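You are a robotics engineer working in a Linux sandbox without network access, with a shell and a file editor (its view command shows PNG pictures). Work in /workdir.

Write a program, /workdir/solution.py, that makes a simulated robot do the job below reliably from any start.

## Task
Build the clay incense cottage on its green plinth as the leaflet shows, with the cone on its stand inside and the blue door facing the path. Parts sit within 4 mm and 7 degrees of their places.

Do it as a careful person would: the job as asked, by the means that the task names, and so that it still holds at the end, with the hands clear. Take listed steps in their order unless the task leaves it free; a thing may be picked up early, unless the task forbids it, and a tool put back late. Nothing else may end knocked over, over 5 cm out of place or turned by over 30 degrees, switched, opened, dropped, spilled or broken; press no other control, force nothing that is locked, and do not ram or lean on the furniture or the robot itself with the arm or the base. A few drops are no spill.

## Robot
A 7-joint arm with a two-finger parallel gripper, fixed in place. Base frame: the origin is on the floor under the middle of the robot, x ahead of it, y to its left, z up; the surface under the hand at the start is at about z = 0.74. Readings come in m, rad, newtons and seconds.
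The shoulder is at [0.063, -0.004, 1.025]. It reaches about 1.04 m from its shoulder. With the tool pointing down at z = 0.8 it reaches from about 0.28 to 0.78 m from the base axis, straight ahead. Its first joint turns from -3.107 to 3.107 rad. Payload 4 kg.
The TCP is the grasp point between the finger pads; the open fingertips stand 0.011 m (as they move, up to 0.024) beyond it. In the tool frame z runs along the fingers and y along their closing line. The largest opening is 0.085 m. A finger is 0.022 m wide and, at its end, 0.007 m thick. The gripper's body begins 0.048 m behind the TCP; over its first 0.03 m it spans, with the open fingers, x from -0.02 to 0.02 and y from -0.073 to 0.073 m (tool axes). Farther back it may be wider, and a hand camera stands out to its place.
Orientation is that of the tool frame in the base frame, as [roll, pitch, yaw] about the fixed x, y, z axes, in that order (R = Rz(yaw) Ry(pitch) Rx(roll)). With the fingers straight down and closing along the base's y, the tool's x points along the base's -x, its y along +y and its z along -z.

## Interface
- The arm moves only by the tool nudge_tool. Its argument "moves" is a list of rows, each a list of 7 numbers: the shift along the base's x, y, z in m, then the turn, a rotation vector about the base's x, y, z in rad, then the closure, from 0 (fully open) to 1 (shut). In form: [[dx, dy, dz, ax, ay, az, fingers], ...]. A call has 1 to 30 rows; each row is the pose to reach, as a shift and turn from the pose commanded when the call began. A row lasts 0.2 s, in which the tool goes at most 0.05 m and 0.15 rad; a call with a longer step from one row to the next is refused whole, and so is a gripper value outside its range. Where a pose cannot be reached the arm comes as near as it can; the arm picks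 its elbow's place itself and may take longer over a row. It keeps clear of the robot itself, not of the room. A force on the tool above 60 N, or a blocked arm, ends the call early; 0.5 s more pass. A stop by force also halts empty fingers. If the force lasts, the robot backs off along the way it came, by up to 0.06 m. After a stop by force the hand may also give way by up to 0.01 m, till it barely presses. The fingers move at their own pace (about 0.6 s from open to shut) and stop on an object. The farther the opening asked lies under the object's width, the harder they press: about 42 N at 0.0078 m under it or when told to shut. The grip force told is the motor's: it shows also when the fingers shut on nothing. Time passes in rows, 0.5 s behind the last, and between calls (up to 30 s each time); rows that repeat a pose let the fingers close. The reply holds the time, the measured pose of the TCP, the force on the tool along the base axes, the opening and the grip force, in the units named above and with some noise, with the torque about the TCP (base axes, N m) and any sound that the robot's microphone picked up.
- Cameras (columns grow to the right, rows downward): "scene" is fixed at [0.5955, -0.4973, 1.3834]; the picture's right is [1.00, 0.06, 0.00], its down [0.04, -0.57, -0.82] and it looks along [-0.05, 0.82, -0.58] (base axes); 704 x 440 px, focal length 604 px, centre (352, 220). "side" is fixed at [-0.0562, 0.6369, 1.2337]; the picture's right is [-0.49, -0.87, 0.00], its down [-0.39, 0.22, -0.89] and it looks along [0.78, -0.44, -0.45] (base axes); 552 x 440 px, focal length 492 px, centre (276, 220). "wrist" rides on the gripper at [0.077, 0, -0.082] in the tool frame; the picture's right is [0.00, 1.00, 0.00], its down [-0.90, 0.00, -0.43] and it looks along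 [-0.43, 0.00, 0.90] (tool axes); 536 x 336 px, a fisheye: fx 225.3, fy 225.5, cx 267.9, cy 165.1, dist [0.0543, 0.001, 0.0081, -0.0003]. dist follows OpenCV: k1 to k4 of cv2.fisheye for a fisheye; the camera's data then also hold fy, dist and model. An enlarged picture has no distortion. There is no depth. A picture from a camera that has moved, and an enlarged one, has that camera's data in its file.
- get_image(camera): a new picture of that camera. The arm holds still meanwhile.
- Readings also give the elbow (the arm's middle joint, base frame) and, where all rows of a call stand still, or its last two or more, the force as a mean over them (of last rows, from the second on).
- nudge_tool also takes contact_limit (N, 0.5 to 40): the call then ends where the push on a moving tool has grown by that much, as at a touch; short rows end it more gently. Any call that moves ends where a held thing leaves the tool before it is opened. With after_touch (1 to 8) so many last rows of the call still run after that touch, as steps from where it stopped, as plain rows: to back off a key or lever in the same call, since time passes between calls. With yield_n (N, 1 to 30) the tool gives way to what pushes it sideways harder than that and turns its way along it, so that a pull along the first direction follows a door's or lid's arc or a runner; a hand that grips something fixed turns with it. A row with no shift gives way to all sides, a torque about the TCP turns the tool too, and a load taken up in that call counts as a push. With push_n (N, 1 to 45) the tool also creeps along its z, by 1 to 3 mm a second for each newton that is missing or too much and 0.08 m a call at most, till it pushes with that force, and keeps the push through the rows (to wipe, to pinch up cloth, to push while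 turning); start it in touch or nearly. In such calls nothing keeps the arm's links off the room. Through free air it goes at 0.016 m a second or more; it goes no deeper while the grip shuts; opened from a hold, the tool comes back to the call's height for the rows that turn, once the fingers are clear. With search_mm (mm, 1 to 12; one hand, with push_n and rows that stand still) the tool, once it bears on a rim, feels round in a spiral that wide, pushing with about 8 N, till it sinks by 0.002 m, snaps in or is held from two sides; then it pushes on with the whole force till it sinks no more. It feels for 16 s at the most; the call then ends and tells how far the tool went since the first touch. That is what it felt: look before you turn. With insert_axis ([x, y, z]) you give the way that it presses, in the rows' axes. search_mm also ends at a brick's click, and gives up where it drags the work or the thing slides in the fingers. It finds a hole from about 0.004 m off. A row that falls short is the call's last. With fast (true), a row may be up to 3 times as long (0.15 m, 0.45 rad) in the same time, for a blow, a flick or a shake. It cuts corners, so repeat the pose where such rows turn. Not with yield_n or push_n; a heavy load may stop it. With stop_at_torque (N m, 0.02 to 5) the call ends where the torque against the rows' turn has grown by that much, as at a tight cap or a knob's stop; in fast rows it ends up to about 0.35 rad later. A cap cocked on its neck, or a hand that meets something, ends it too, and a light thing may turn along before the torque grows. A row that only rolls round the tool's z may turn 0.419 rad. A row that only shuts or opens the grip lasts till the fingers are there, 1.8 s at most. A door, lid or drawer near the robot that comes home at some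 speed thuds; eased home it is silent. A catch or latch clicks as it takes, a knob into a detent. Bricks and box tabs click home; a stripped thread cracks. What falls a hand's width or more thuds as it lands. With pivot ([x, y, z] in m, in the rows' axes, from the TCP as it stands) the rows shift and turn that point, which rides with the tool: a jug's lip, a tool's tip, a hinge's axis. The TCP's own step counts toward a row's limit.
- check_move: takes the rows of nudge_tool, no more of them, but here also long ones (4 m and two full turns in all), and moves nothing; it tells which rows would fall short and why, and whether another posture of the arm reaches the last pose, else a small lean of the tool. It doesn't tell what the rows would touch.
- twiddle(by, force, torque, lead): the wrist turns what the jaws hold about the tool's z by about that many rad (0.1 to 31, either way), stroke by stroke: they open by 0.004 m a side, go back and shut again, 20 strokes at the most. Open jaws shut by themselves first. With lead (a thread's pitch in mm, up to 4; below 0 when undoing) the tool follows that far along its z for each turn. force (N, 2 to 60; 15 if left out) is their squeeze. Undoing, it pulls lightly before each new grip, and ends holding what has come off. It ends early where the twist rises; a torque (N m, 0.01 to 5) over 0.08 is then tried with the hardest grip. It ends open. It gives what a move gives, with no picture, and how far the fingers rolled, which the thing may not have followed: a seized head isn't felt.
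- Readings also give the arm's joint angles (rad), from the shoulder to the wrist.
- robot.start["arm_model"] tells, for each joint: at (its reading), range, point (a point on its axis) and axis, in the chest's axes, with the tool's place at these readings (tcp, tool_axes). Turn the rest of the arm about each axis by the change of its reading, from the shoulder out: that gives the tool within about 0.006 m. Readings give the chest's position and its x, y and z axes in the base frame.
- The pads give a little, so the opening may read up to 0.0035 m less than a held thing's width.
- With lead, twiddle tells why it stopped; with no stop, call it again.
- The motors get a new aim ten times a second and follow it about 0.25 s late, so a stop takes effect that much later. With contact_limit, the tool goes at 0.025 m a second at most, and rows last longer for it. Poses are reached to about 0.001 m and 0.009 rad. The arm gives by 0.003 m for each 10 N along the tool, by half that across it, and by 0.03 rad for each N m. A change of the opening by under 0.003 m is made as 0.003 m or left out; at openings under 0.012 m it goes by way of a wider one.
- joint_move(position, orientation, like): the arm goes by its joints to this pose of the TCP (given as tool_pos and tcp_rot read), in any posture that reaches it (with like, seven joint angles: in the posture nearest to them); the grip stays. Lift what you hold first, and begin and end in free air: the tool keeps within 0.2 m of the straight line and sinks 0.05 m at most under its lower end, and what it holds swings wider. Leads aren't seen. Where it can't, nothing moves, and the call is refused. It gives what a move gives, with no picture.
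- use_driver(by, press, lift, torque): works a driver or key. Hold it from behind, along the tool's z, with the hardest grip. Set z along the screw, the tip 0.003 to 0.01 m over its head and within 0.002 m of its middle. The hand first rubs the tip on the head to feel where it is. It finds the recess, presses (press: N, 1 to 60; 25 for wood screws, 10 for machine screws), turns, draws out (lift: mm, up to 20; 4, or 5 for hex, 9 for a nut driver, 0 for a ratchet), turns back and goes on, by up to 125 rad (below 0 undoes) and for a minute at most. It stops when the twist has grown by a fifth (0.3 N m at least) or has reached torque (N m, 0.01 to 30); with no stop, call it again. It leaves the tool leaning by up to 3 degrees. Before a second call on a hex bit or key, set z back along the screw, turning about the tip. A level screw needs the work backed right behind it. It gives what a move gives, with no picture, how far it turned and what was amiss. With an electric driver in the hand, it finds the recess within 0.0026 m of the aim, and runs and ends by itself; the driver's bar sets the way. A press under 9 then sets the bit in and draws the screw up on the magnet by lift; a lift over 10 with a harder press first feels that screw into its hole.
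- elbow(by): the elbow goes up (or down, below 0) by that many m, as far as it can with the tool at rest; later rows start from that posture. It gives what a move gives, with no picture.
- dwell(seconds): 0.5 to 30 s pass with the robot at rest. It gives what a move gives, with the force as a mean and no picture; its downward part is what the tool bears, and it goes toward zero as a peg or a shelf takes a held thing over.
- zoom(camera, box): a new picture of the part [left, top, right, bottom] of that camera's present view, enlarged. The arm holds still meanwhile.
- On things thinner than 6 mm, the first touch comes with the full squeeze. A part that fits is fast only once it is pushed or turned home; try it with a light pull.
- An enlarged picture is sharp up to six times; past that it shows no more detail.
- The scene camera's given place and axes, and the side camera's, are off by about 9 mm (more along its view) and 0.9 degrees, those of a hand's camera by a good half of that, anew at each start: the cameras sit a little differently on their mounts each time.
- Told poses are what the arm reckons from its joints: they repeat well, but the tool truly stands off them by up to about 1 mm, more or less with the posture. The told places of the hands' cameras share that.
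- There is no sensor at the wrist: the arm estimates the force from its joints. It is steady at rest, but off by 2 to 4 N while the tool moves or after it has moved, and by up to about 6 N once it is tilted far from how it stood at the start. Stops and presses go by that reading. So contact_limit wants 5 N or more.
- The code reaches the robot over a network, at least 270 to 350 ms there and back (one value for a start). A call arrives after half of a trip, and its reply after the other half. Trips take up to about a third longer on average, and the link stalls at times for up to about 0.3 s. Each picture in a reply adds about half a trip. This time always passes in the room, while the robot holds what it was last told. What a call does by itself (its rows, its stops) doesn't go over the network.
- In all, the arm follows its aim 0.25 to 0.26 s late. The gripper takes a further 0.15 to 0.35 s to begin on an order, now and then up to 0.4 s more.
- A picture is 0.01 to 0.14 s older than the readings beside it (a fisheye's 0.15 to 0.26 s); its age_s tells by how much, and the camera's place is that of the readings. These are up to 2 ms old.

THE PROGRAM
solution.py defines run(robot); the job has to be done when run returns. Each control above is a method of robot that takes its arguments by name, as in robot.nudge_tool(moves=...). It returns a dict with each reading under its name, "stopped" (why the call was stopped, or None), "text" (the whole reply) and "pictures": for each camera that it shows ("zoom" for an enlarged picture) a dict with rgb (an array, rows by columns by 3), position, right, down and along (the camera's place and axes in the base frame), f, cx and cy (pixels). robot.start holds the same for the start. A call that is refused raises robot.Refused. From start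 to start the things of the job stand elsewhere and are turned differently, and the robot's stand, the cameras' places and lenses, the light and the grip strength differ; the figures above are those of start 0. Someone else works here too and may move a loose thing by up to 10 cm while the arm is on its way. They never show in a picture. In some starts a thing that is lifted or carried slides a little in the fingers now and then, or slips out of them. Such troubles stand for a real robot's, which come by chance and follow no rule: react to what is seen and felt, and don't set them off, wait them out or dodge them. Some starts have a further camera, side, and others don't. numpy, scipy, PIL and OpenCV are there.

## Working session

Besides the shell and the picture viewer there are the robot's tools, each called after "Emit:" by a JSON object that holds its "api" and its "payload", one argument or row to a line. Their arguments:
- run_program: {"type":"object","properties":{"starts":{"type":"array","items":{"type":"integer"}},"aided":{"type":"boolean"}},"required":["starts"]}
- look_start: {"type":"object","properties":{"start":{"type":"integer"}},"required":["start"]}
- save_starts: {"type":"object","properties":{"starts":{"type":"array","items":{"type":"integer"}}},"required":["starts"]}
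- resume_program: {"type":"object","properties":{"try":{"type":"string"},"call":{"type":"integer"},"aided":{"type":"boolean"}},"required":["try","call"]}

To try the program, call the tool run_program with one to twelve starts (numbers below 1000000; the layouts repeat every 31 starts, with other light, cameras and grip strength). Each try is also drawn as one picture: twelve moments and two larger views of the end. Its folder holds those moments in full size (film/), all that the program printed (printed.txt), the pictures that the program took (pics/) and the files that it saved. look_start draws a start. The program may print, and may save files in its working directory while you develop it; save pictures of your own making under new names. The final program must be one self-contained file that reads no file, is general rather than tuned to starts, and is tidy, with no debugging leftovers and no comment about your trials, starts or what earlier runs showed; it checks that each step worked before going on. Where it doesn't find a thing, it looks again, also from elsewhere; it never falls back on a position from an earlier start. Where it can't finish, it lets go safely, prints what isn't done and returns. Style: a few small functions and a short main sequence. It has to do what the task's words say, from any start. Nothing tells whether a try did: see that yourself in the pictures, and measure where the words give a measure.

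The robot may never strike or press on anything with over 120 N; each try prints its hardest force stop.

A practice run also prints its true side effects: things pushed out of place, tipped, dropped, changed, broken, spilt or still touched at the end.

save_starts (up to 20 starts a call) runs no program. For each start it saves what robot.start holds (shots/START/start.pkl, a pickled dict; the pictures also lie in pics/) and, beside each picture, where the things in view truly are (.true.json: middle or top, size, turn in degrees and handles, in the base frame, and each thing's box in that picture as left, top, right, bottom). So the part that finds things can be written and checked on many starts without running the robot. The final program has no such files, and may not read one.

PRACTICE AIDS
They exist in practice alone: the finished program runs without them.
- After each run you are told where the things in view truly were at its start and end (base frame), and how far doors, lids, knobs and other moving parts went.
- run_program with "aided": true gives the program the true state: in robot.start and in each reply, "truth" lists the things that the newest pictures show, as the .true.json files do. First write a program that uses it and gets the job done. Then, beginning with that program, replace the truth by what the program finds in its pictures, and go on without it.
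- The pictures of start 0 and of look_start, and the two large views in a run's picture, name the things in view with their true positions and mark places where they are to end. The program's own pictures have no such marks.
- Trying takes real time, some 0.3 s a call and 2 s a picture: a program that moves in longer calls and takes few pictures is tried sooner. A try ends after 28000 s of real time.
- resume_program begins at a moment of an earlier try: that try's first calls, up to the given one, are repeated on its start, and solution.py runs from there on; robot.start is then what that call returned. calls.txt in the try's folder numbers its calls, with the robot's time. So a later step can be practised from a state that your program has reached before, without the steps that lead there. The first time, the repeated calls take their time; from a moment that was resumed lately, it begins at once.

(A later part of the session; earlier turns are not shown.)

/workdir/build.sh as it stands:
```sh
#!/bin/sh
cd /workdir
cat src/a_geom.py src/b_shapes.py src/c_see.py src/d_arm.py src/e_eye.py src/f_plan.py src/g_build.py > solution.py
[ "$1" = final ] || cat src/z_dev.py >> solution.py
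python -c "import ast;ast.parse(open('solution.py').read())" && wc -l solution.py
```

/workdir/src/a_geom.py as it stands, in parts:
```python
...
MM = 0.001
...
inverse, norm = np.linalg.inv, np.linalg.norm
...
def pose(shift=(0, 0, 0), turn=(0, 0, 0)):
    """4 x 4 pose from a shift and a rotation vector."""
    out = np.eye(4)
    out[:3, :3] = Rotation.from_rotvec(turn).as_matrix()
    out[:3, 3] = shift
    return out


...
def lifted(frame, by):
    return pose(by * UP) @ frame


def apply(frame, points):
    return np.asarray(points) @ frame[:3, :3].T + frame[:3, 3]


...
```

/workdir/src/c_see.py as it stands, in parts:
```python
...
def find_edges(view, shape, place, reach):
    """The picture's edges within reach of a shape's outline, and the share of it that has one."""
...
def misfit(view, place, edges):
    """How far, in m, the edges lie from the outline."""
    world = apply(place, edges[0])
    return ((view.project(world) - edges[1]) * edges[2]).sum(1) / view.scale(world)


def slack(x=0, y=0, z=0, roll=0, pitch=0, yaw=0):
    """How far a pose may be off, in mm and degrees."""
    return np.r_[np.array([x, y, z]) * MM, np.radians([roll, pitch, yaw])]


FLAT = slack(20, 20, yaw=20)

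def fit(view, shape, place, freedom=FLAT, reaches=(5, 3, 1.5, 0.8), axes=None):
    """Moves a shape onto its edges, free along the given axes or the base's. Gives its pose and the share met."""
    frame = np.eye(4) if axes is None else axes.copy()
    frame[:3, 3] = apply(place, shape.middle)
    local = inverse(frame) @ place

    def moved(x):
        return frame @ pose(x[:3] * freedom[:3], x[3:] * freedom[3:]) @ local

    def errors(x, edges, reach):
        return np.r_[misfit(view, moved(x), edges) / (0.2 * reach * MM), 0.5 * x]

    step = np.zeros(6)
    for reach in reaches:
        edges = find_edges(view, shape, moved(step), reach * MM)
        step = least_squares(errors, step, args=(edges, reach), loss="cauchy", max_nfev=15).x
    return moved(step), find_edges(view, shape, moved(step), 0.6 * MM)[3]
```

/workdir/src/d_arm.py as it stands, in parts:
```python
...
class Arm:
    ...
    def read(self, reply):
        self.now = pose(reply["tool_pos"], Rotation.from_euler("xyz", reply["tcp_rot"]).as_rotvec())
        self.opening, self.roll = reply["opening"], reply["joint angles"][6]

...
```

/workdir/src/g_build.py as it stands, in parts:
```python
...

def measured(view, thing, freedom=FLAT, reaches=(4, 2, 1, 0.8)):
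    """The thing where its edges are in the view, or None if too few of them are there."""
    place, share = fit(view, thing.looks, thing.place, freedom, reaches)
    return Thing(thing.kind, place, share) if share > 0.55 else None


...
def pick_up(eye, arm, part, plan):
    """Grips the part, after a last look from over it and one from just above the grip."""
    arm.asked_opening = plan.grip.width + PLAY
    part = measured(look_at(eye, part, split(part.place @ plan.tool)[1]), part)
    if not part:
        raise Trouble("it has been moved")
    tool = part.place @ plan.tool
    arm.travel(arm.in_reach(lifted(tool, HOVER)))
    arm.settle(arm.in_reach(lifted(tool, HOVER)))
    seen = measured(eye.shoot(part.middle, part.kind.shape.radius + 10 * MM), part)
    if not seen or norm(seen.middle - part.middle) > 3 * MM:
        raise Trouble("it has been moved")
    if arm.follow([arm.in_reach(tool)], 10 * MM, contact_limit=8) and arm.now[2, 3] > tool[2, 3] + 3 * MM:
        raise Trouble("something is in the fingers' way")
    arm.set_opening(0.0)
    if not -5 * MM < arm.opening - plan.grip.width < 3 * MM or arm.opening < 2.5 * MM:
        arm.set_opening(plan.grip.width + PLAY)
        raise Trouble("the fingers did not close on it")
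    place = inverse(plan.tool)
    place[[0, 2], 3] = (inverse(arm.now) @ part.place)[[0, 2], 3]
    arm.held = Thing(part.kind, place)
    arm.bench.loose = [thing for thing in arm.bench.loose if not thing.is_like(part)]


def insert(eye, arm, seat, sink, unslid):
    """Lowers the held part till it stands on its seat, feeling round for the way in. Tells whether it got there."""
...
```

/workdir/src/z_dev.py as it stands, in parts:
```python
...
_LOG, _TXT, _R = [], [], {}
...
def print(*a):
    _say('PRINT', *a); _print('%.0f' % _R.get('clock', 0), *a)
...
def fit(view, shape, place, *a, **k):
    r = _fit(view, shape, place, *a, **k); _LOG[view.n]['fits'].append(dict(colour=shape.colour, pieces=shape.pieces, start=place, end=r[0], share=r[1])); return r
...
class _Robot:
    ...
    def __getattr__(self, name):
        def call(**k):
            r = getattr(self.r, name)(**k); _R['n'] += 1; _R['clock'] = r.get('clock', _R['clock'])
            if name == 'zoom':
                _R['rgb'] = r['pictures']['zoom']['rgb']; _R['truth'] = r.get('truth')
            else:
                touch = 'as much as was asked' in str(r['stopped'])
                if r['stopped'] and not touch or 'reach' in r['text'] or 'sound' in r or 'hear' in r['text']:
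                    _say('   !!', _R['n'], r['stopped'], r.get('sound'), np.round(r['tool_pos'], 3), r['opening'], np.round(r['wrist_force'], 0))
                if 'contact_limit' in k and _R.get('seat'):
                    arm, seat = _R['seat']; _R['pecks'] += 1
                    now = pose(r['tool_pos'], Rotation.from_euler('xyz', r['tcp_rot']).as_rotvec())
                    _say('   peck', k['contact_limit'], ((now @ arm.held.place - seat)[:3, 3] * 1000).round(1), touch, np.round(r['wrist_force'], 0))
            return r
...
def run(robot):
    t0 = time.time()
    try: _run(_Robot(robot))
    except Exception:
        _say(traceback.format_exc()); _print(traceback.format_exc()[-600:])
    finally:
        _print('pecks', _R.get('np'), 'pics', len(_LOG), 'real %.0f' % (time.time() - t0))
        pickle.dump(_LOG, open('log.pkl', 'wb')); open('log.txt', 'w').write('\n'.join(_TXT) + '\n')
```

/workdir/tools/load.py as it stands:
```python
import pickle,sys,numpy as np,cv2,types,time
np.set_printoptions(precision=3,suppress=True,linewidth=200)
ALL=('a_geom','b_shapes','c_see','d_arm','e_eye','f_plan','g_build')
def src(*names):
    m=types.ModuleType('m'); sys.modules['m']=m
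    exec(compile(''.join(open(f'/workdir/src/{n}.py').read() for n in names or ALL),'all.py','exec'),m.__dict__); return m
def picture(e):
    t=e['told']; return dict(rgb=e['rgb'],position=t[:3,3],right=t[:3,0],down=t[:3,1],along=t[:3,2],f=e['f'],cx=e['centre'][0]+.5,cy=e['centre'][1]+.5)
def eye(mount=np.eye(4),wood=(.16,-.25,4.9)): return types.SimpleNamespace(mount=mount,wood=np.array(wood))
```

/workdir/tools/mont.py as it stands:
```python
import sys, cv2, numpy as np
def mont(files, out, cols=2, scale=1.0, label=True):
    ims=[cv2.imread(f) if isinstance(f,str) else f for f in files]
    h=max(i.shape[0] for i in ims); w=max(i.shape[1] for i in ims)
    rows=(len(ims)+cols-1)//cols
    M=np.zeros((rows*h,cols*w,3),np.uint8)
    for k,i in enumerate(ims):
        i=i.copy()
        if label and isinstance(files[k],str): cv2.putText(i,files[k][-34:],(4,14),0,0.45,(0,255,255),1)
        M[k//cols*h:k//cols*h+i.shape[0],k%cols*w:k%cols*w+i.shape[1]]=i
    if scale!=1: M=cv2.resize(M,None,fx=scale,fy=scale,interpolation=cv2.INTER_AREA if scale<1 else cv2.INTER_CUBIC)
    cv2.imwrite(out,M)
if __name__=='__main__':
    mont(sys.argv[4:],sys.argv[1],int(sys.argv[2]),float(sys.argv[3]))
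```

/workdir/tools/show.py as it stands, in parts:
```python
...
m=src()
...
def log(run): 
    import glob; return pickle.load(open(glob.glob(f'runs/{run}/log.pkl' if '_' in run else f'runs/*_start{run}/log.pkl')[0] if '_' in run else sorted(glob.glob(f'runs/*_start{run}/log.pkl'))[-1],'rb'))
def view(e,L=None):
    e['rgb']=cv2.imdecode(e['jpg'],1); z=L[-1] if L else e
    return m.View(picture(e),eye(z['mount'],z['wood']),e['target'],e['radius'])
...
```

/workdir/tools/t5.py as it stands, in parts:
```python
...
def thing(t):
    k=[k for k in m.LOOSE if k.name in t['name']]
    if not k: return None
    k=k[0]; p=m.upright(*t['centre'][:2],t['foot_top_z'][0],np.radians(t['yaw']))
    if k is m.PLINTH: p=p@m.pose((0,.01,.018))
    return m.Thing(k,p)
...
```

View /workdir/tmp/m.png

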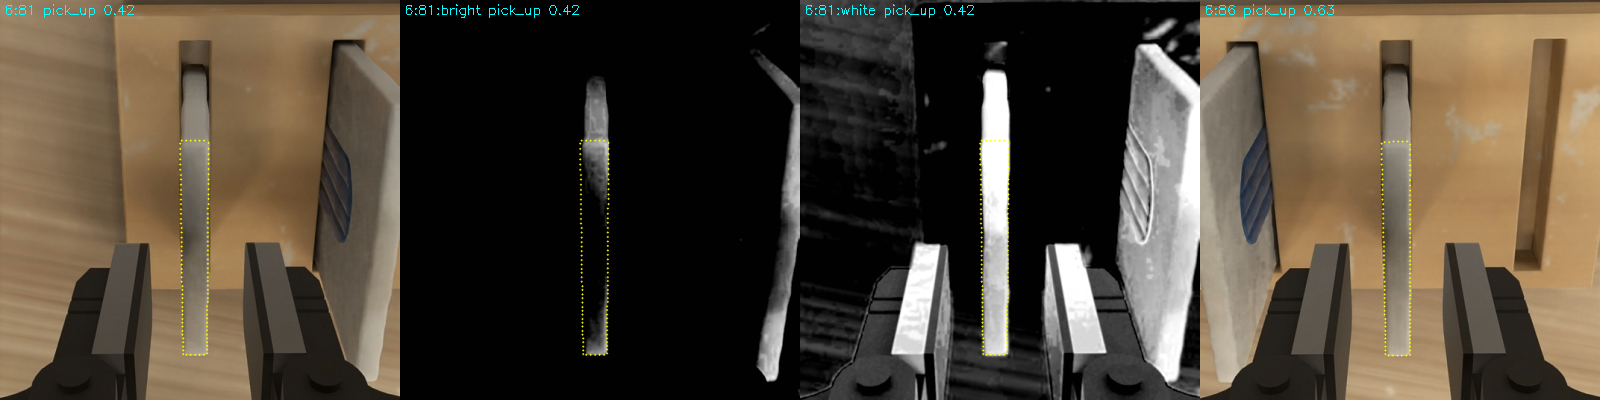

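```bash
cd /workdir && cat > tools/t6.py <<'E'
import sys; sys.path.insert(0,'tools')
from show import *
for r in sys.argv[1:]:
    L=log(r); o=[]
    for i,e in enumerate(L):
        if e['tag'].endswith('pick_up') and L[i-1]['tag'].endswith('pick_up') and e['fits'][0]['colour']=='bright':
            f=e['fits'][0]; sh=m.LONG_WALL if np.ptp(f['pieces'][0][:,0])>.06 else m.SHORT_WALL
            p,q=m.fit(view(e,L),sh,f['start'],m.FLAT,(4,2,1,.8)); o.append('%.2f %s'%(q,((np.linalg.inv(f['start'])@p)[:2,3]*1000).round(1)))
    print(r,o)
E
python tools/t6.py 5 6
python - <<'E'
p='/workdir/src/g_build.py'; s=open(p).read()
s=s.replace('''def measured(view, thing, freedom=FLAT, reaches=(4, 2, 1, 0.8)):''','''def measured(view, thing, freedom=FLAT, shape=None):''')
s=s.replace("fit(view, thing.looks, thing.place, freedom, reaches)","fit(view, shape or thing.looks, thing.place, freedom)")
s=s.replace("part.kind.shape.radius + 10 * MM), part)","part.kind.shape.radius + 10 * MM), part, shape=part.kind.shape)")
open(p,'w').write(s)
p='/workdir/src/c_see.py'; s=open(p).read()
s=s.replace("reaches=(5, 3, 1.5, 0.8)","reaches=(4, 2, 1, 0.8)"); open(p,'w').write(s)
p='/workdir/src/z_dev.py'; s=open(p).read()
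s=s.replace("r = getattr(self.r, name)(**k); _R['n'] += 1;","t0 = time.time(); r = getattr(self.r, name)(**k); _R['t' + name] = _R.get('t' + name, 0) + time.time() - t0; _R['n'] += 1;")
s=s.replace("'real %.0f' % (time.time() - t0))","'real %.0f zoom %.0f move %.0f cpu %.0f' % (time.time() - t0, _R['tzoom'], _R['tnudge_tool'], time.process_time()))")
open(p,'w').write(s)
E
./build.sh
```

```text
5 ['0.94 [ 0.3 -0.2]', '0.93 [ 0.3 -0.1]', '0.93 [0.5 0. ]', '0.87 [ 0.9 -0.2]']
6 ['0.94 [ 0.2 -0.1]', '0.94 [ 0.2 -0.2]', '0.93 [ 0.6 -0.4]', '0.94 [ 0.1 -0.5]', '0.96 [ 0.6 -0.1]']
1090 solution.py
```

Emit:
{"api": "run_program", "payload": {
  "starts": [0,1,2,3,4,7,8,9],
  "aided": true
}}

```text
start 0: the program ran to its end; ended at 638 s after 426 calls; force stops 0; side effects: none; picture: runs/015_start0/film.png
truly, at the start (base frame, m): cottage plinth middle [0.669, 0.311, 0.75], turned 38.0 degrees; grooved post middle [0.843, 0.018, 0.78], turned -61.0 degrees; grooved post middle [0.538, 0.213, 0.78], turned 139.0 degrees; grooved post middle [0.606, 0.416, 0.78], turned -159.0 degrees; grooved post middle [0.499, 0.155, 0.78], turned -56.0 degrees; square window wall middle [0.371, 0.415, 0.778], turned 48.0 degrees; door wall middle [0.402, 0.387, 0.778], turned 48.0 degrees; square window wall middle [0.433, 0.358, 0.778], turned 48.0 degrees; round window wall middle [0.464, 0.33, 0.778], turned 48.0 degrees; incense stand middle [0.583, 0.481, 0.752], turned -56.0 degrees; incense cone middle [0.426, 0.236, 0.755], turned -88.0 degrees; cottage roof middle [0.802, 0.161, 0.779], turned -64.0 degrees; cottage chimney middle [0.512, 0.434, 0.755], turned -65.0 degrees; slotted drying block middle [0.418, 0.373, 0.749], turned -42.0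 degrees
truly, at the end (base frame, m): cottage plinth middle [0.669, 0.311, 0.75], turned 38.0 degrees; grooved post middle [0.717, 0.319, 0.786], turned -52.0 degrees; grooved post middle [0.608, 0.32, 0.786], turned 128.0 degrees; grooved post middle [0.674, 0.371, 0.786], turned -141.0 degrees; grooved post middle [0.651, 0.266, 0.786], turned -52.0 degrees; square window wall middle [0.63, 0.294, 0.791], turned -52.0 degrees; door wall middle [0.684, 0.292, 0.791], turned 39.0 degrees; square window wall middle [0.696, 0.346, 0.791], turned 129.0 degrees; round window wall middle [0.641, 0.346, 0.791], turned 39.0 degrees; incense stand middle [0.663, 0.319, 0.758], turned -97.0 degrees; incense cone middle [0.662, 0.318, 0.78], turned -98.0 degrees; cottage roof middle [0.663, 0.32, 0.857], turned -142.0 degrees; cottage chimney middle [0.663, 0.319, 0.903], turned -86.0 degrees; slotted drying block middle [0.418, 0.373, 0.749], turned -42.0 degrees; cottage leaflet middle [0.792, 0.554, 0.873], turned -50.0 degrees
638 The cottage is built.
pecks [1, 1, 1, 1, 1, 1, 1, 1, 1, 1, 1, 1] pics 124 real 1087 zoom 219 move 798 cpu 53

start 1: the program ran to its end; ended at 649 s after 438 calls; force stops 0; side effects: none; picture: runs/015_start1/film.png
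truly, at the start (base frame, m): cottage plinth middle [0.671, 0.245, 0.75], turned -82.0 degrees; grooved post middle [0.594, 0.111, 0.78], turned 36.0 degrees; grooved post middle [0.467, 0.275, 0.78], turned 117.0 degrees; grooved post middle [0.593, 0.476, 0.78], turned -168.0 degrees; grooved post middle [0.625, 0.008, 0.78], turned 14.0 degrees; square window wall middle [0.323, 0.465, 0.778], turned 47.0 degrees; door wall middle [0.354, 0.436, 0.778], turned 47.0 degrees; square window wall middle [0.384, 0.407, 0.778], turned 47.0 degrees; round window wall middle [0.415, 0.379, 0.778], turned 47.0 degrees; incense stand middle [0.342, 0.311, 0.752], turned 160.0 degrees; incense cone middle [0.488, 0.329, 0.755], turned 136.0 degrees; cottage roof middle [0.784, 0.057, 0.779], turned -40.0 degrees; cottage chimney middle [0.532, 0.307, 0.755], turned 109.0 degrees; spacer block middle [0.12, 0.658, 0.758], turned -45.0 degrees; slotted drying block middle [0.369, 0.422, 0.749], turned -43.0 degrees
truly, at the end (base frame, m): cottage plinth middle [0.671, 0.245, 0.75], turned -82.0 degrees; grooved post middle [0.642, 0.283, 0.786], turned 8.0 degrees; grooved post middle [0.721, 0.209, 0.786], turned 98.0 degrees; grooved post middle [0.653, 0.199, 0.786], turned -172.0 degrees; grooved post middle [0.709, 0.293, 0.786], turned 8.0 degrees; square window wall middle [0.687, 0.204, 0.791], turned 8.0 degrees; door wall middle [0.648, 0.24, 0.791], turned 98.0 degrees; square window wall middle [0.676, 0.287, 0.791], turned 8.0 degrees; round window wall middle [0.715, 0.25, 0.791], turned 98.0 degrees; incense stand middle [0.681, 0.247, 0.758], turned 133.0 degrees; incense cone middle [0.681, 0.246, 0.78], turned 143.0 degrees; cottage roof middle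 [0.681, 0.245, 0.857], turned -82.0 degrees; cottage chimney middle [0.682, 0.245, 0.903], turned 101.0 degrees; cottage leaflet middle [0.825, 0.497, 0.873], turned -50.0 degrees; slotted drying block middle [0.369, 0.422, 0.749], turned -43.0 degrees
648 The cottage is built.
pecks [1, 1, 1, 1, 1, 1, 2, 1, 2, 1, 1, 1] pics 124 real 1015 zoom 216 move 741 cpu 56

start 2: the program ran to its end; ended at 766 s after 475 calls; force stops 1, the hardest at 61 N; side effects: none; picture: runs/015_start2/film.png
truly, at the start (base frame, m): cottage plinth middle [0.548, 0.36, 0.75], turned 51.0 degrees; grooved post middle [0.318, 0.227, 0.78], turned -72.0 degrees; grooved post middle [0.736, 0.292, 0.78], turned -154.0 degrees; grooved post middle [0.562, 0.193, 0.78], turned -110.0 degrees; grooved post middle [0.488, 0.102, 0.78], turned -141.0 degrees; square window wall middle [0.281, 0.419, 0.778], turned 45.0 degrees; door wall middle [0.31, 0.39, 0.778], turned 45.0 degrees; square window wall middle [0.34, 0.36, 0.778], turned 45.0 degrees; round window wall middle [0.37, 0.33, 0.778], turned 45.0 degrees; incense stand middle [0.222, 0.452, 0.752], turned 39.0 degrees; incense cone middle [0.36, 0.249, 0.755], turned 17.0 degrees; cottage roof middle [0.687, 0.137, 0.779], turned -71.0 degrees; cottage chimney middle [0.192, 0.346, 0.755], turned 124.0 degrees; slotted drying block middle [0.325, 0.375, 0.749], turned -45.0 degrees
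truly, at the end (base frame, m): cottage plinth middle [0.545, 0.361, 0.75], turned 50.0 degrees; grooved post middle [0.533, 0.426, 0.791], turned -40.0 degrees; grooved post middle [0.59, 0.377, 0.786], turned -131.0 degrees; grooved post middle [0.559, 0.294, 0.768], turned -114.0 degrees; grooved post middle [0.479, 0.362, 0.791], turned -130.0 degrees; square window wall middle [0.369, 0.274, 0.773], turned -135.0 degrees; door wall middle [0.31, 0.39, 0.778], turned 45.0 degrees; square window wall middle [0.339, 0.361, 0.778], turned 45.0 degrees; round window wall middle [0.506, 0.395, 0.791], turned 50.0 degrees; incense stand middle [0.537, 0.366, 0.758], turned -32.0 degrees; incense cone middle [0.537, 0.367, 0.78], turned 55.0 degrees; cottage roof middle [0.687, 0.137, 0.779], turned -71.0 degrees; cottage chimney middle [0.192, 0.346, 0.755], turned 124.0 degrees; slotted drying block middle [0.325, 0.375, 0.749], turned -45.0 degrees; cottage leaflet middle [0.835, 0.423, 0.873], turned -45.0 degrees
538 square window wall: stopped in row 4: the force on the tool passed its limit at 61 N (the readings are from after the stop); the commanded pose is now the measured one
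597 square window wall: it did not go into its seat
651 square window wall: it did not go into its seat
706 square window wall: it did not go into its seat
765 square window wall: it did not go into its seat
765 Stopped, as square window wall failed 5 times. Not built in: square window wall, square window wall, door wall, roof, chimney
pecks [1, 1, 1, 1, 1, 1, 1, 8, 2, 2, 2, 2] pics 133 real 1285 zoom 254 move 955 cpu 59

start 3: the program ran to its end; ended at 697 s after 443 calls; force stops 0; side effects: none; picture: runs/015_start3/film.png
truly, at the start (base frame, m): cottage plinth middle [0.571, 0.365, 0.75], turned -177.0 degrees; grooved post middle [0.821, 0.168, 0.78], turned 58.0 degrees; grooved post middle [0.647, 0.075, 0.78], turned -116.0 degrees; grooved post middle [0.74, 0.073, 0.78], turned -80.0 degrees; grooved post middle [0.482, 0.156, 0.78], turned 63.0 degrees; square window wall middle [0.255, 0.468, 0.778], turned 29.0 degrees; door wall middle [0.275, 0.432, 0.778], turned 29.0 degrees; square window wall middle [0.295, 0.395, 0.778], turned 29.0 degrees; round window wall middle [0.315, 0.358, 0.778], turned 29.0 degrees; incense stand middle [0.512, 0.681, 0.752], turned 170.0 degrees; incense cone middle [0.451, 0.237, 0.755], turned 67.0 degrees; cottage roof middle [0.71, 0.245, 0.779], turned 43.0 degrees; cottage chimney middle [0.478, 0.538, 0.755], turned -57.0 degrees; slotted drying block middle [0.285, 0.413, 0.749], turned -61.0 degrees; hand crank middle [0.159, 0.693, 0.751], turned 45.0 degrees; spacer block middle [0.05, 0.728, 0.758], turned -45.0 degrees
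truly, at the end (base frame, m): cottage plinth middle [0.571, 0.365, 0.75], turned -177.0 degrees; grooved post middle [0.527, 0.387, 0.786], turned 93.0 degrees; grooved post middle [0.611, 0.392, 0.786], turned -88.0 degrees; grooved post middle [0.615, 0.323, 0.786], turned -86.0 degrees; grooved post middle [0.531, 0.319, 0.786], turned 3.0 degrees; square window wall middle [0.612, 0.358, 0.791], turned 93.0 degrees; door wall middle [0.568, 0.39, 0.791], turned 3.0 degrees; square window wall middle [0.528, 0.354, 0.791], turned 93.0 degrees; round window wall middle [0.572, 0.322, 0.791], turned 3.0 degrees; incense stand middle [0.571, 0.356, 0.758], turned 145.0 degrees; incense cone middle [0.572, 0.357, 0.78], turned 96.0 degrees; cottage roof middle [0.57, 0.356, 0.857], turned 3.0 degrees; cottage chimney middle [0.57, 0.356, 0.903], turned -38.0 degrees; slotted drying block middle [0.285, 0.413, 0.749], turned -61.0 degrees; cottage leaflet middle [0.801, 0.512, 0.873], turned -35.0 degrees
696 The cottage is built.
pecks [1, 1, 1, 1, 1, 1, 1, 1, 1, 1, 1, 1] pics 124 real 1172 zoom 235 move 875 cpu 46

start 4: the program ran to its end; ended at 1078 s after 807 calls; force stops 0; side effects: none; picture: runs/015_start4/film.png
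truly, at the start (base frame, m): cottage plinth middle [0.66, 0.227, 0.75], turned -35.0 degrees; grooved post middle [0.737, 0.113, 0.78], turned -38.0 degrees; grooved post middle [0.704, 0.03, 0.78], turned 163.0 degrees; grooved post middle [0.801, 0.329, 0.78], turned -86.0 degrees; grooved post middle [0.549, 0.165, 0.78], turned 61.0 degrees; square window wall middle [0.435, 0.45, 0.778], turned 38.0 degrees; door wall middle [0.461, 0.417, 0.778], turned 38.0 degrees; square window wall middle [0.487, 0.384, 0.778], turned 38.0 degrees; round window wall middle [0.513, 0.351, 0.778], turned 38.0 degrees; incense stand middle [0.54, 0.475, 0.752], turned 142.0 degrees; incense cone middle [0.587, 0.422, 0.755], turned -131.0 degrees; cottage roof middle [0.899, 0.024, 0.779], turned -136.0 degrees; cottage chimney middle [0.614, 0.358, 0.755], turned -42.0 degrees; slotted drying block middle [0.474, 0.401, 0.749], turned -52.0 degrees
truly, at the end (base frame, m): cottage plinth middle [0.661, 0.227, 0.75], turned -35.0 degrees; grooved post middle [0.737, 0.113, 0.78], turned -38.0 degrees; grooved post middle [0.641, 0.259, 0.768], turned 132.0 degrees; grooved post middle [0.801, 0.329, 0.78], turned -86.0 degrees; grooved post middle [0.552, 0.159, 0.78], turned 60.0 degrees; square window wall middle [0.435, 0.45, 0.778], turned 38.0 degrees; door wall middle [0.461, 0.417, 0.778], turned 38.0 degrees; square window wall middle [0.487, 0.384, 0.778], turned 38.0 degrees; round window wall middle [0.513, 0.351, 0.778], turned 38.0 degrees; incense stand middle [0.668, 0.235, 0.758], turned 112.0 degrees; incense cone middle [0.668, 0.233, 0.78], turned -156.0 degrees; cottage roof middle [0.899, 0.024, 0.779], turned -136.0 degrees; cottage chimney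 middle [0.614, 0.358, 0.755], turned -42.0 degrees; slotted drying block middle [0.474, 0.401, 0.749], turned -52.0 degrees
261 post: it does not stand in its seat
484 post: the plinth is not to be seen
693 post: the plinth is not to be seen
889 post: the plinth is not to be seen
1077 post: the plinth is not to be seen
1077 Stopped, as post failed 5 times. Not built in: post, post, post, post, round window wall, square window wall, square window wall, door wall, roof, chimney
pecks [1, 1, 3, 25, 1, 25, 1, 25, 1, 25, 1] pics 188 real 2071 zoom 364 move 1634 cpu 58

start 7: the program ran to its end; ended at 680 s after 451 calls; force stops 0; side effects: none; picture: runs/015_start7/film.png
truly, at the start (base frame, m): cottage plinth middle [0.573, 0.201, 0.75], turned -11.0 degrees; grooved post middle [0.348, 0.334, 0.78], turned 42.0 degrees; grooved post middle [0.721, 0.245, 0.78], turned 173.0 degrees; grooved post middle [0.657, 0.089, 0.78], turned 69.0 degrees; grooved post middle [0.647, -0.016, 0.78], turned 154.0 degrees; square window wall middle [0.394, 0.424, 0.778], turned 36.0 degrees; door wall middle [0.419, 0.39, 0.778], turned 36.0 degrees; square window wall middle [0.444, 0.356, 0.778], turned 36.0 degrees; round window wall middle [0.468, 0.322, 0.778], turned 36.0 degrees; incense stand middle [0.545, 0.45, 0.752], turned 93.0 degrees; incense cone middle [0.42, 0.587, 0.755], turned 163.0 degrees; cottage roof middle [0.842, 0.168, 0.779], turned 9.0 degrees; cottage chimney middle [0.512, 0.516, 0.755], turned -137.0 degrees; slotted drying block middle [0.431, 0.373, 0.749], turned -54.0 degrees
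truly, at the end (base frame, m): cottage plinth middle [0.573, 0.201, 0.75], turned -11.0 degrees; grooved post middle [0.623, 0.236, 0.786], turned -11.0 degrees; grooved post middle [0.527, 0.186, 0.786], turned 169.0 degrees; grooved post middle [0.609, 0.169, 0.786], turned 79.0 degrees; grooved post middle [0.541, 0.253, 0.786], turned 169.0 degrees; square window wall middle [0.534, 0.219, 0.791], turned 79.0 degrees; door wall middle [0.568, 0.178, 0.791], turned -12.0 degrees; square window wall middle [0.616, 0.203, 0.791], turned 78.0 degrees; round window wall middle [0.581, 0.245, 0.791], turned -11.0 degrees; incense stand middle [0.574, 0.211, 0.758], turned 72.0 degrees; incense cone middle [0.574, 0.211, 0.78], turned 128.0 degrees; cottage roof middle [0.575, 0.212, 0.857], turned -11.0 degrees; cottage chimney middle [0.574, 0.212, 0.903], turned -148.0 degrees; slotted drying block middle [0.431, 0.373, 0.749], turned -54.0 degrees
680 The cottage is built.
pecks [1, 1, 1, 1, 1, 1, 1, 2, 1, 1, 1, 4] pics 127 real 1139 zoom 239 move 823 cpu 57

start 8: the program ran to its end; ended at 674 s after 436 calls; force stops 0; side effects: none; picture: runs/015_start8/film.png
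truly, at the start (base frame, m): cottage plinth middle [0.583, 0.396, 0.75], turned -47.0 degrees; grooved post middle [0.576, 0.087, 0.78], turned 18.0 degrees; grooved post middle [0.665, 0.195, 0.78], turned -113.0 degrees; grooved post middle [0.699, 0.134, 0.78], turned 60.0 degrees; grooved post middle [0.652, 0.3, 0.78], turned -151.0 degrees; square window wall middle [0.352, 0.418, 0.778], turned 47.0 degrees; door wall middle [0.382, 0.389, 0.778], turned 47.0 degrees; square window wall middle [0.413, 0.36, 0.778], turned 47.0 degrees; round window wall middle [0.443, 0.331, 0.778], turned 47.0 degrees; incense stand middle [0.347, 0.583, 0.752], turned -50.0 degrees; incense cone middle [0.292, 0.331, 0.755], turned -56.0 degrees; cottage roof middle [0.85, 0.138, 0.779], turned 151.0 degrees; cottage chimney middle [0.561, 0.239, 0.755], turned 161.0 degrees; slotted drying block middle [0.397, 0.375, 0.749], turned -43.0 degrees
truly, at the end (base frame, m): cottage plinth middle [0.583, 0.396, 0.75], turned -47.0 degrees; grooved post middle [0.594, 0.348, 0.786], turned 43.0 degrees; grooved post middle [0.587, 0.456, 0.786], turned -47.0 degrees; grooved post middle [0.644, 0.395, 0.786], turned 132.0 degrees; grooved post middle [0.537, 0.41, 0.786], turned -138.0 degrees; square window wall middle [0.563, 0.433, 0.791], turned 42.0 degrees; door wall middle [0.566, 0.378, 0.791], turned -47.0 degrees; square window wall middle [0.619, 0.372, 0.791], turned 42.0 degrees; round window wall middle [0.615, 0.425, 0.791], turned -47.0 degrees; incense stand middle [0.591, 0.403, 0.758], turned -67.0 degrees; incense cone middle [0.592, 0.403, 0.78], turned -73.0 degrees; cottage roof middle [0.591, 0.402, 0.857], turned 133.0 degrees; cottage chimney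 middle [0.59, 0.401, 0.903], turned -128.0 degrees; slotted drying block middle [0.397, 0.375, 0.749], turned -43.0 degrees; cottage leaflet middle [0.86, 0.487, 0.873], turned -47.0 degrees
673 The cottage is built.
pecks [1, 1, 1, 1, 1, 1, 1, 2, 2, 1, 1, 1] pics 124 real 1111 zoom 221 move 816 cpu 52

start 9: the program ran to its end; ended at 669 s after 428 calls; force stops 0; side effects: none; picture: runs/015_start9/film.png
truly, at the start (base frame, m): cottage plinth middle [0.672, 0.195, 0.75], turned -16.0 degrees; grooved post middle [0.727, -0.052, 0.78], turned -164.0 degrees; grooved post middle [0.696, -0.109, 0.78], turned 112.0 degrees; grooved post middle [0.408, 0.159, 0.78], turned -168.0 degrees; grooved post middle [0.45, 0.119, 0.78], turned -75.0 degrees; square window wall middle [0.377, 0.346, 0.778], turned 75.0 degrees; door wall middle [0.417, 0.335, 0.778], turned 75.0 degrees; square window wall middle [0.458, 0.324, 0.778], turned 75.0 degrees; round window wall middle [0.499, 0.314, 0.778], turned 75.0 degrees; incense stand middle [0.439, 0.565, 0.752], turned -48.0 degrees; incense cone middle [0.493, 0.451, 0.755], turned 30.0 degrees; cottage roof middle [0.928, 0.02, 0.779], turned -38.0 degrees; cottage chimney middle [0.342, 0.446, 0.755], turned -139.0 degrees; slotted drying block middle [0.438, 0.33, 0.749], turned -15.0 degrees; cottage leaflet middle [0.869, 0.362, 0.873], turned -41.0 degrees
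truly, at the end (base frame, m): cottage plinth middle [0.672, 0.195, 0.75], turned -16.0 degrees; grooved post middle [0.644, 0.25, 0.786], turned 164.0 degrees; grooved post middle [0.725, 0.226, 0.786], turned 74.0 degrees; grooved post middle [0.706, 0.161, 0.786], turned 164.0 degrees; grooved post middle [0.625, 0.185, 0.786], turned 164.0 degrees; square window wall middle [0.716, 0.193, 0.791], turned 74.0 degrees; door wall middle [0.665, 0.174, 0.791], turned -16.0 degrees; square window wall middle [0.634, 0.218, 0.791], turned 73.0 degrees; round window wall middle [0.684, 0.239, 0.791], turned -16.0 degrees; incense stand middle [0.675, 0.205, 0.758], turned -80.0 degrees; incense cone middle [0.674, 0.206, 0.78], turned 13.0 degrees; cottage roof middle [0.676, 0.206, 0.857], turned -16.0 degrees; cottage chimney middle [0.676, 0.207, 0.903], turned 174.0 degrees; slotted drying block middle [0.438, 0.33, 0.749], turned -15.0 degrees; cottage leaflet middle [0.869, 0.362, 0.873], turned -41.0 degrees
668 The cottage is built.
pecks [1, 1, 1, 1, 1, 1, 1, 1, 1, 1, 1, 1] pics 124 real 1141 zoom 232 move 845 cpu 48
```

```bash
cd /workdir; awk '$1>=440 && $1<=560' runs/015_start2/log.txt | cut -c1-170; echo; awk '$1>=205 && $1<=300' runs/015_start4/log.txt | cut -c1-170; grep -h "PRINT\|!!" runs/015_start[013789]/log.txt | cut -c1-200
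```

```text
 443.0    #78 loose_parts/inspect square window wall [0.282 0.421 0.779] y45 q0.97 err [1. 2. 1.] y45.0 t0 d [ 0.2 -0.   0. ]
 447.7  inspect square window wall [0.283 0.421 0.779] y43 q0.79 err [2. 2. 1.] y45.0 t0 -> True
 447.7  plan tilt 0.00 twists -0.3 -1.3 drop 0.0
 451.6    #80 pick_up square window wall [0.282 0.421 0.779] y45 q0.98 err [1. 2. 1.] y45.0 t0 d [-0.1  0.2  0. ]
 457.1    #81 pick_up square window wall [0.282 0.42  0.779] y45 q0.73 err [1. 1. 1.] y45.0 t0 d [ 0.1 -0.6  0. ]
 461.4    #82 slide -9.8 q0.43 open 6.1 [-1.9 -0.1  0.6] 0
 467.9    #83 seat_shift post [0.541 0.313 0.787] y51 q0.84 err [1. 1. 1.] y-39.0 t0 d [-0.2  0.2  0. ]
 471.6    #84 seat_shift post [0.488 0.356 0.787] y51 q0.88 err [1. 1. 1.] y-129.0 t0 d [-0.1  0.3  0. ]
 475.9    #85 slide -0.2 q0.45 open 6.1 [-2.   0.3 -0. ] 0
 483.4    peck 6 [ 2.8 -1.1 73. ] True [-2.  0. -0.]
 484.8    #86 slide 6.4 q0.38 open 6.1 [-3.   0.4  8.6] 8
 492.6    peck 6 [-0.7 -0.8 72.8] True [ 1. -0.  2.]
 493.9    #87 slide 24.4 q0.30 open 6.1 [-7.8  0.3 19.5] 33
 502.3    peck 6 [-0.4  0.6 72.7] True [-2. -1. -0.]
 503.6    #88 slide 0.0 q0.21 open 6.1 [-8.   0.5 46.1] 73
 510.1    peck 6 [-1.  -0.5 69.8] True [-1.  3.  1.]
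 511.3    #89 slide 0.0 q0.22 open 6.1 [-8.2  0.5 55.6] 73
 518.8    peck 6 [-0.9  0.4 73.2] True [-2.  1. -1.]
 520.1    #90 slide -0.0 q0.21 open 6.1 [-8.7  0.6 65.7] 73
 523.9    peck 6 [-1.2  0.2 79.6] True [-2. -0.  1.]
 525.2    #91 slide 0.0 q0.14 open 6.1 [-8.2  0.  75.5] 74
 529.1    peck 6 [ 0.2  0.9 87. ] True [-5. -2.  2.]
 530.5    #92 slide -0.0 q0.13 open 6.1 [-8.6  0.7 85. ] 74
 538.4    !! 335 stopped in row 4: the force on the tool passed its limit at 61 N (the readings are from after the stop); the commanded pose is now the measured one None 
 538.4    peck 6 [ 1.3 -1.7 65.3] False [-5. -2.  5.]
 538.4 PRINT square window wall: stopped in row 4: the force on the tool passed its limit at 61 N (the readings are from after the stop); the commanded pose is now the me
 538.4 == square window wall call 335
 549.8    #94 loose_parts/inspect square window wall [0.341 0.361 0.779] y45 q0.96 err [1. 1. 1.] y45.0 t0 d [0.4 0.5 0. ]
 554.5  inspect square window wall [0.341 0.361 0.779] y43 q0.79 err [1. 1. 1.] y45.0 t0 -> True
 554.5  plan tilt 0.00 twists -0.1 -1.3 drop 0.0
 557.8    !! 345 None None [0.279 0.309 0.864] 0.0198 [-1. -0. -1.]
 558.9    #96 pick_up square window wall [0.342 0.361 0.779] y45 q0.98 err [2. 1. 1.] y45.0 t0 d [0.1 0.4 0. ]

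 207.5    #34  cone [0.668 0.232 0.78 ] y-37 q0.99 err [ 1. -1.  0.] y-156.0 t0 d [ 0.6 -1.1  0. ]
 207.5 == post call 111
 215.6    #36 loose_parts/inspect post [0.705 0.028 0.78 ] y73 q0.95 err [ 1. -2.  0.] y163.0 t0 d [-0.   0.2  0. ]
 215.6  inspect post [0.704 0.028 0.78 ] y76 q0.81 err [ 0. -2.  0.] y163.0 t0 -> True
 215.6  plan tilt 0.00 twists -0.3 0.6 drop 0.0
 219.9    #37 pick_up post [0.705 0.028 0.78 ] y73 q0.96 err [ 1. -2.  0.] y163.0 t0 d [-0.   0.1  0. ]
 225.0    #38 pick_up post [0.705 0.029 0.78 ] y72 q0.98 err [ 1. -1.  0.] y163.0 t0 d [-0.1  0.   0. ]
 229.2    #39 slide -0.9 q0.91 open 19.9 [-1.1 -0.9  0. ] 1
 235.1    #40 seat_shift hole [0.613 0.23  0.756] y-35 q0.98 d [-0.  -0.1  0. ]
 239.5    #41 slide -6.7 q0.62 open 19.9 [-0.9 -0.6 16.2] 2
 246.9    peck 6 [ 0.8 -0.  16.3] True [-1. -1. -0.]
 248.1    #42 slide -5.7 q0.77 open 19.9 [-0.  -1.1  1. ] 2
 254.4    peck 6 [-1.  -1.1  7.6] True [ 0. -1. -1.]
 256.0    peck 10 [-0.2 -0.6  6.8] True [-0. -1. -2.]
 260.8    #43  FAILED post q0.18 d 
 260.8 PRINT post: it does not stand in its seat
 260.8 == post call 149
 270.6  inspect post [0.613 0.23  0.786] y-35 q1.00 err [-22. -25.  18.] y144.0 t90 -> False
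 274.4    #46 loose_parts/inspect FAILED post q0.51 d 
 274.4  inspect post [0.637 0.255 0.75 ] y144 LYING q0.87 err [  2.   0. -18.] y144.0 t90 -> False
 278.5    #47 loose_parts/inspect post [0.55  0.164 0.78 ] y60 q0.89 err [ 1. -1.  0.] y61.0 t0 d [0.2 0.3 0. ]
 278.5  inspect post [0.549 0.163 0.78 ] y55 q0.86 err [ 0. -2.  0.] y61.0 t0 -> True
 278.5  plan tilt 0.00 twists 0.7 0.6 drop 0.0
 283.4    #48 pick_up post [0.55  0.164 0.78 ] y61 q0.94 err [ 1. -1.  0.] y61.0 t0 d [-0.3  0.2  0. ]
 287.4    #49 pick_up post [0.55  0.164 0.78 ] y61 q0.95 err [ 1. -1.  0.] y61.0 t0 d [ 0.2 -0.1  0. ]
 291.4    #50 slide -1.3 q0.92 open 19.9 [ 0.7 -0.5  0. ] 0
 295.3    #51 seat_shift hole [0.613 0.23  0.756] y-34 q0.55 d [ 0.2 -0.   0. ]
 299.6    #52 slide -2.2 q0.88 open 19.9 [ 0.7 -0.6 -0.2] 0
 637.7 PRINT The cottage is built.
 648.2 PRINT The cottage is built.
 695.9 PRINT The cottage is built.
 679.8 PRINT The cottage is built.
 673.1 PRINT The cottage is built.
 668.3 PRINT The cottage is built.
```

```bash
cd /workdir && python tools/show.py 4:39 4:41 4:42 4:43 2:82 2:85 2:86 2:87; sed -n '138,150p' runs/015_start4/calls.txt | cut -c1-250
```

```text
138 246.9 s nudge_tool
139 248.1 s nudge_tool
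140 248.5 s zoom
141 250.0 s nudge_tool
142 251.3 s nudge_tool
143 252.6 s nudge_tool
144 254.4 s nudge_tool
145 256.0 s nudge_tool
146 257.5 s nudge_tool
147 259.8 s nudge_tool
148 260.8 s nudge_tool
149 261.1 s zoom
150 264.3 s nudge_tool
```

View /workdir/tmp/m.png

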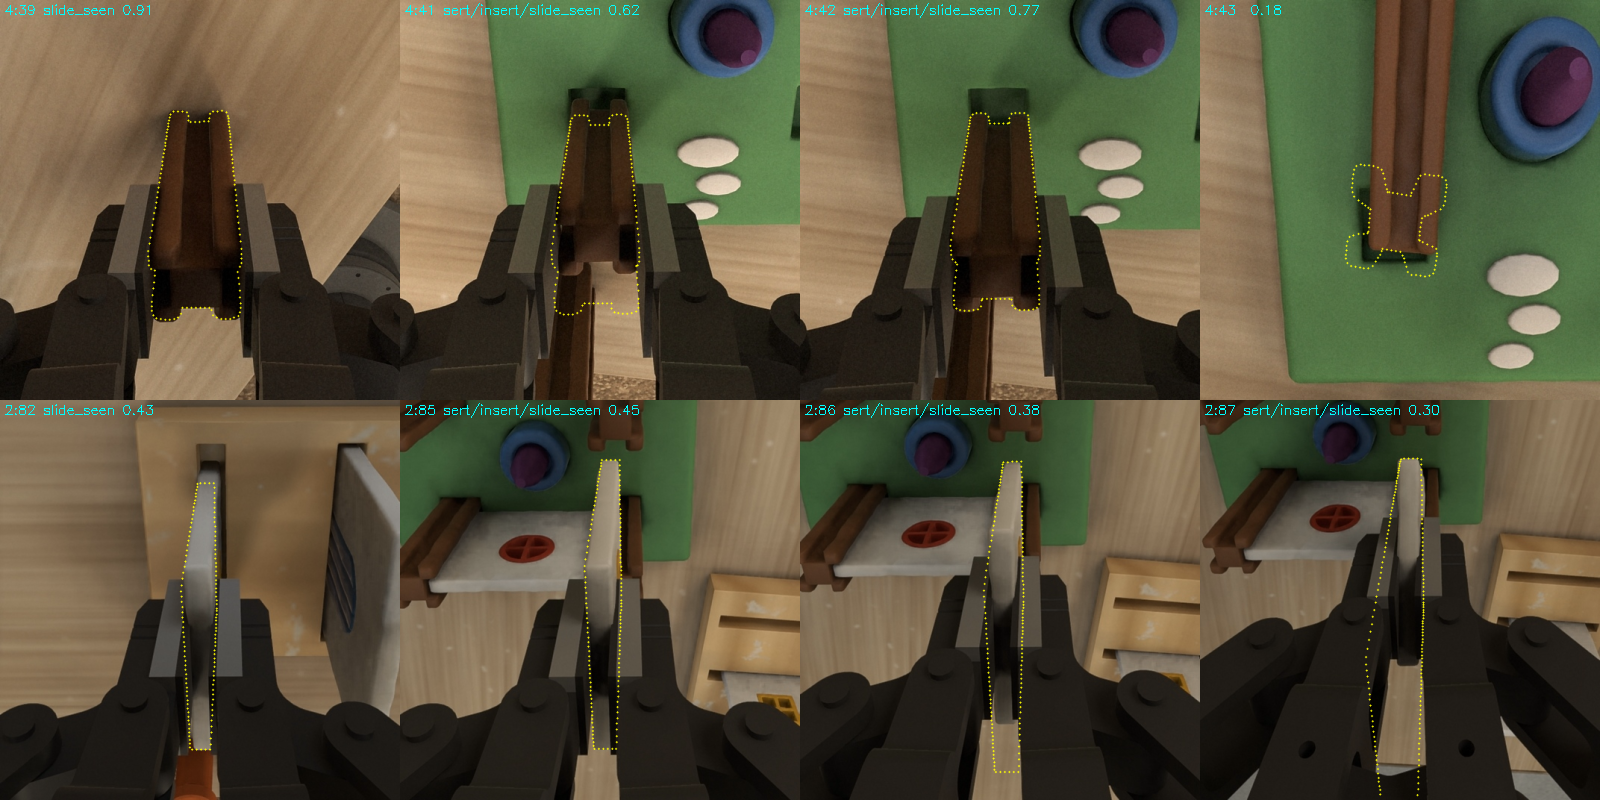

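```bash
cd /workdir && python - <<'E'
p='/workdir/src/c_see.py'; s=open(p).read()
a=s.index("def fit(view")
s=s[:a]+'''def fit(view, shape, place, freedom=FLAT, reaches=(4, 2, 1, 0.8), axes=None):
    """Moves a shape onto its edges, along and about the given axes or level ones. Gives its pose and the share met."""
    axes = pose(apply(place, shape.middle)) if axes is None else axes
    local = inverse(axes) @ place

    def moved(x):
        return axes @ pose(x[:3] * freedom[:3], x[3:] * freedom[3:]) @ local

    def errors(x, edges, reach):
        off = misfit(view, moved(x), edges) / (0.2 * reach * MM)
        return np.r_[np.sign(off) * np.sqrt(np.log1p(off ** 2)), x]

    step = np.zeros(6)
    for reach in reaches:
        edges = find_edges(view, shape, moved(step), reach * MM)
        step = least_squares(errors, step, args=(edges, reach), max_nfev=15).x
    return moved(step), find_edges(view, shape, moved(step), 0.6 * MM)[3]
'''
open(p,'w').write(s)
E
cat > tools/t7.py <<'E'
import sys; sys.path.insert(0,'tools')
from show import *
K={k.name:k for k in m.LOOSE}; MM=.001
def held_place(v,k,tool,nom,fr):
    pads=tool@m.pose((0,0,.014))
    tries=[m.fit(v,k.shape,m.lifted(tool@nom,s*MM),fr,(3,1.5,.8),pads)[0] for s in (0,5,-5,-10,-15,-20)]
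    sc=[(m.find_edges(v,k.shape,p,.6*MM)[2][:,1]**2).sum() for p in tries]
    return np.linalg.inv(tool)@tries[int(np.argmax(sc))],max(sc)
for r in sys.argv[1:]:
    L=log(r); told=np.linalg.inv(L[0]['tool'])@L[0]['told']; o=[]; t0=time.time()
    for i,e in enumerate(L):
        if not e['tag'].endswith('slide_seen'): continue
        first='insert' not in e['tag']; k=K[e['held'][0]]; tool=e['told']@np.linalg.inv(told)
        if first: nom=e['held'][1]; n=0
        n+=1
        if n>4: continue
        h,sc=held_place(view(e,L),k,tool,nom,m.slack(0,.3,4,pitch=1))
        c=[t for t in e['truth'] if k.name in t['name']]; t=min(c,key=lambda t:np.linalg.norm(np.array(t['centre'])-tool[:3,3]))
        tr=m.apply(np.linalg.inv(tool),t['centre'])
        if first: A=h; tA=tr; o.append('\n %s A%.1f,%.1f s%d:'%(k.name[:5],(h-nom)[0,3]*1e3,(h-nom)[2,3]*1e3,sc) if len(o)%6==0 else '| %s A%.1f,%.1f s%d:'%(k.name[:5],(h-nom)[0,3]*1e3,(h-nom)[2,3]*1e3,sc)); continue
        o.append('x%.1f z%.1f(%.0f t%s) s%d'%((h-A)[0,3]*1e3,(h-A)[2,3]*1e3,(tr-tA)[2]*1e3,t['tilt'],sc))
    print(r,'%.0fs'%(time.time()-t0),' '.join(o))
E
python tools/t7.py 2 4 5 7
```

```text
2 4s 
 stand A0.3,0.1 s71: x-0.0 z0.2(1 t1) s74 | cone A-0.7,1.0 s30: x-0.7 z0.8(1 t0) s25 | post A-0.0,0.7 s32: x-1.0 z-0.1(-0 t0) s31 
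 post A-0.5,0.4 s33: x-0.6 z-0.1(-0 t0) s33 | post A-0.7,-0.7 s33: x-0.5 z-0.0(-0 t0) s25 | post A-0.3,0.5 s32: x-0.7 z0.8(0 t0) s24 
 round A-1.8,-6.5 s8: x2.0 z6.7(0 t0) s9 | squar A1.0,-11.4 s5: x-1.3 z12.1(-0 t0) s7 x-2.6 z10.1(-2 t8) s3 x-1.2 z8.5(-7 t33) s4 
 squar A1.8,-12.9 s4: x-2.2 z12.9(-1 t0) s8 | squar A-2.5,-1.4 s6: x2.6 z1.7(0 t0) s8 | squar A1.4,-13.0 s4: x-1.7 z12.9(-0 t0) s8 
 squar A0.3,-0.7 s4: x0.7 z-2.5(0 t0) s8
4 5s 
 stand A-0.4,-0.6 s74: x-0.7 z0.5(0 t0) s73 | cone A-1.2,0.1 s29: x0.1 z-0.4(1 t1) s29 | post A-1.0,-1.1 s32: x-3.5 z16.3(16 t2) s22 x-3.3 z8.1(6 t2) s27 | post A-0.7,-0.3 s31: x-0.3 z0.0(-0 t0) s31 x2.1 z-3.9(-17 t1) s18 x-2.6 z5.4(-18 t0) s15 | post A-0.2,-0.4 s31: x-0.8 z-0.1(0 t1) s28 x-1.0 z-6.9(-18 t2) s16 x0.4 z-1.1(-18 t2) s17 | post A-0.8,0.4 s30: x-0.5 z-0.1(-0 t0) s33 x-0.3 z-6.7(-18 t1) s17 x-0.4 z-6.3(-18 t1) s18 | post A-0.8,-0.3 s31: x-0.0 z-0.1(-0 t0) s30 x-0.9 z-5.1(-21 t2) s16 x-1.4 z2.7(-21 t2) s16
5 4s 
 stand A0.8,-0.0 s70: x0.3 z-0.3(0 t0) s72 | cone A0.6,-2.3 s33: x-0.0 z0.1(-0 t1) s33 | post A-0.4,-0.1 s35: x-2.6 z-1.4(-0 t1) s31 
 post A0.1,0.8 s31: x-0.5 z-0.4(-0 t0) s27 | post A-0.7,-0.1 s33: x-1.5 z-0.5(-0 t0) s31 | post A-0.8,-0.5 s34: x-0.2 z-0.3(0 t0) s26 
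 round A1.3,-1.3 s5: x-1.6 z0.8(0 t0) s6 | squar A0.7,-12.0 s4: x-0.6 z11.5(-0 t0) s9 | squar A2.4,-1.3 s5: x-1.0 z7.6(7 t1) s9 x-1.1 z7.6(7 t1) s9 | door  A1.3,-1.0 s7: x-1.3 z1.2(0 t0) s8 | roof A0.0,-0.6 s43: x-0.1 z0.4(-0 t0) s49 | chimn A-0.1,-0.9 s48: x0.1 z0.1(0 t2) s49 x0.1 z-0.0(0 t2) s48 x-0.7 z-0.5(-1 t3) s48
7 4s 
 stand A-0.3,0.3 s73: x-0.4 z-0.0(-0 t0) s71 | cone A-1.0,0.3 s29: x-0.4 z0.3(-0 t0) s27 | post A-0.3,1.0 s28: x-1.1 z-0.6(-0 t1) s30 
 post A0.1,0.7 s34: x-0.7 z-0.1(0 t0) s31 | post A-0.3,1.2 s29: x-0.9 z-0.1(-0 t1) s25 | post A-0.4,0.3 s31: x-1.1 z0.2(-0 t0) s28 
 round A0.6,0.3 s4: x-0.9 z0.2(0 t0) s7 | squar A0.5,0.6 s8: x-0.2 z0.1(0 t0) s9 | squar A1.5,0.3 s5: x-1.5 z0.4(-0 t0) s9 
 door  A-1.0,-6.8 s6: x1.1 z7.6(0 t0) s8 | roof A0.6,-0.6 s52: x-0.8 z1.1(0 t0) s51 | chimn A-0.1,0.1 s49: x0.1 z-0.1(-0 t2) s48 x-0.8 z-0.3(0 t3) s47 x-0.7 z-0.4(-1 t3) s49
```

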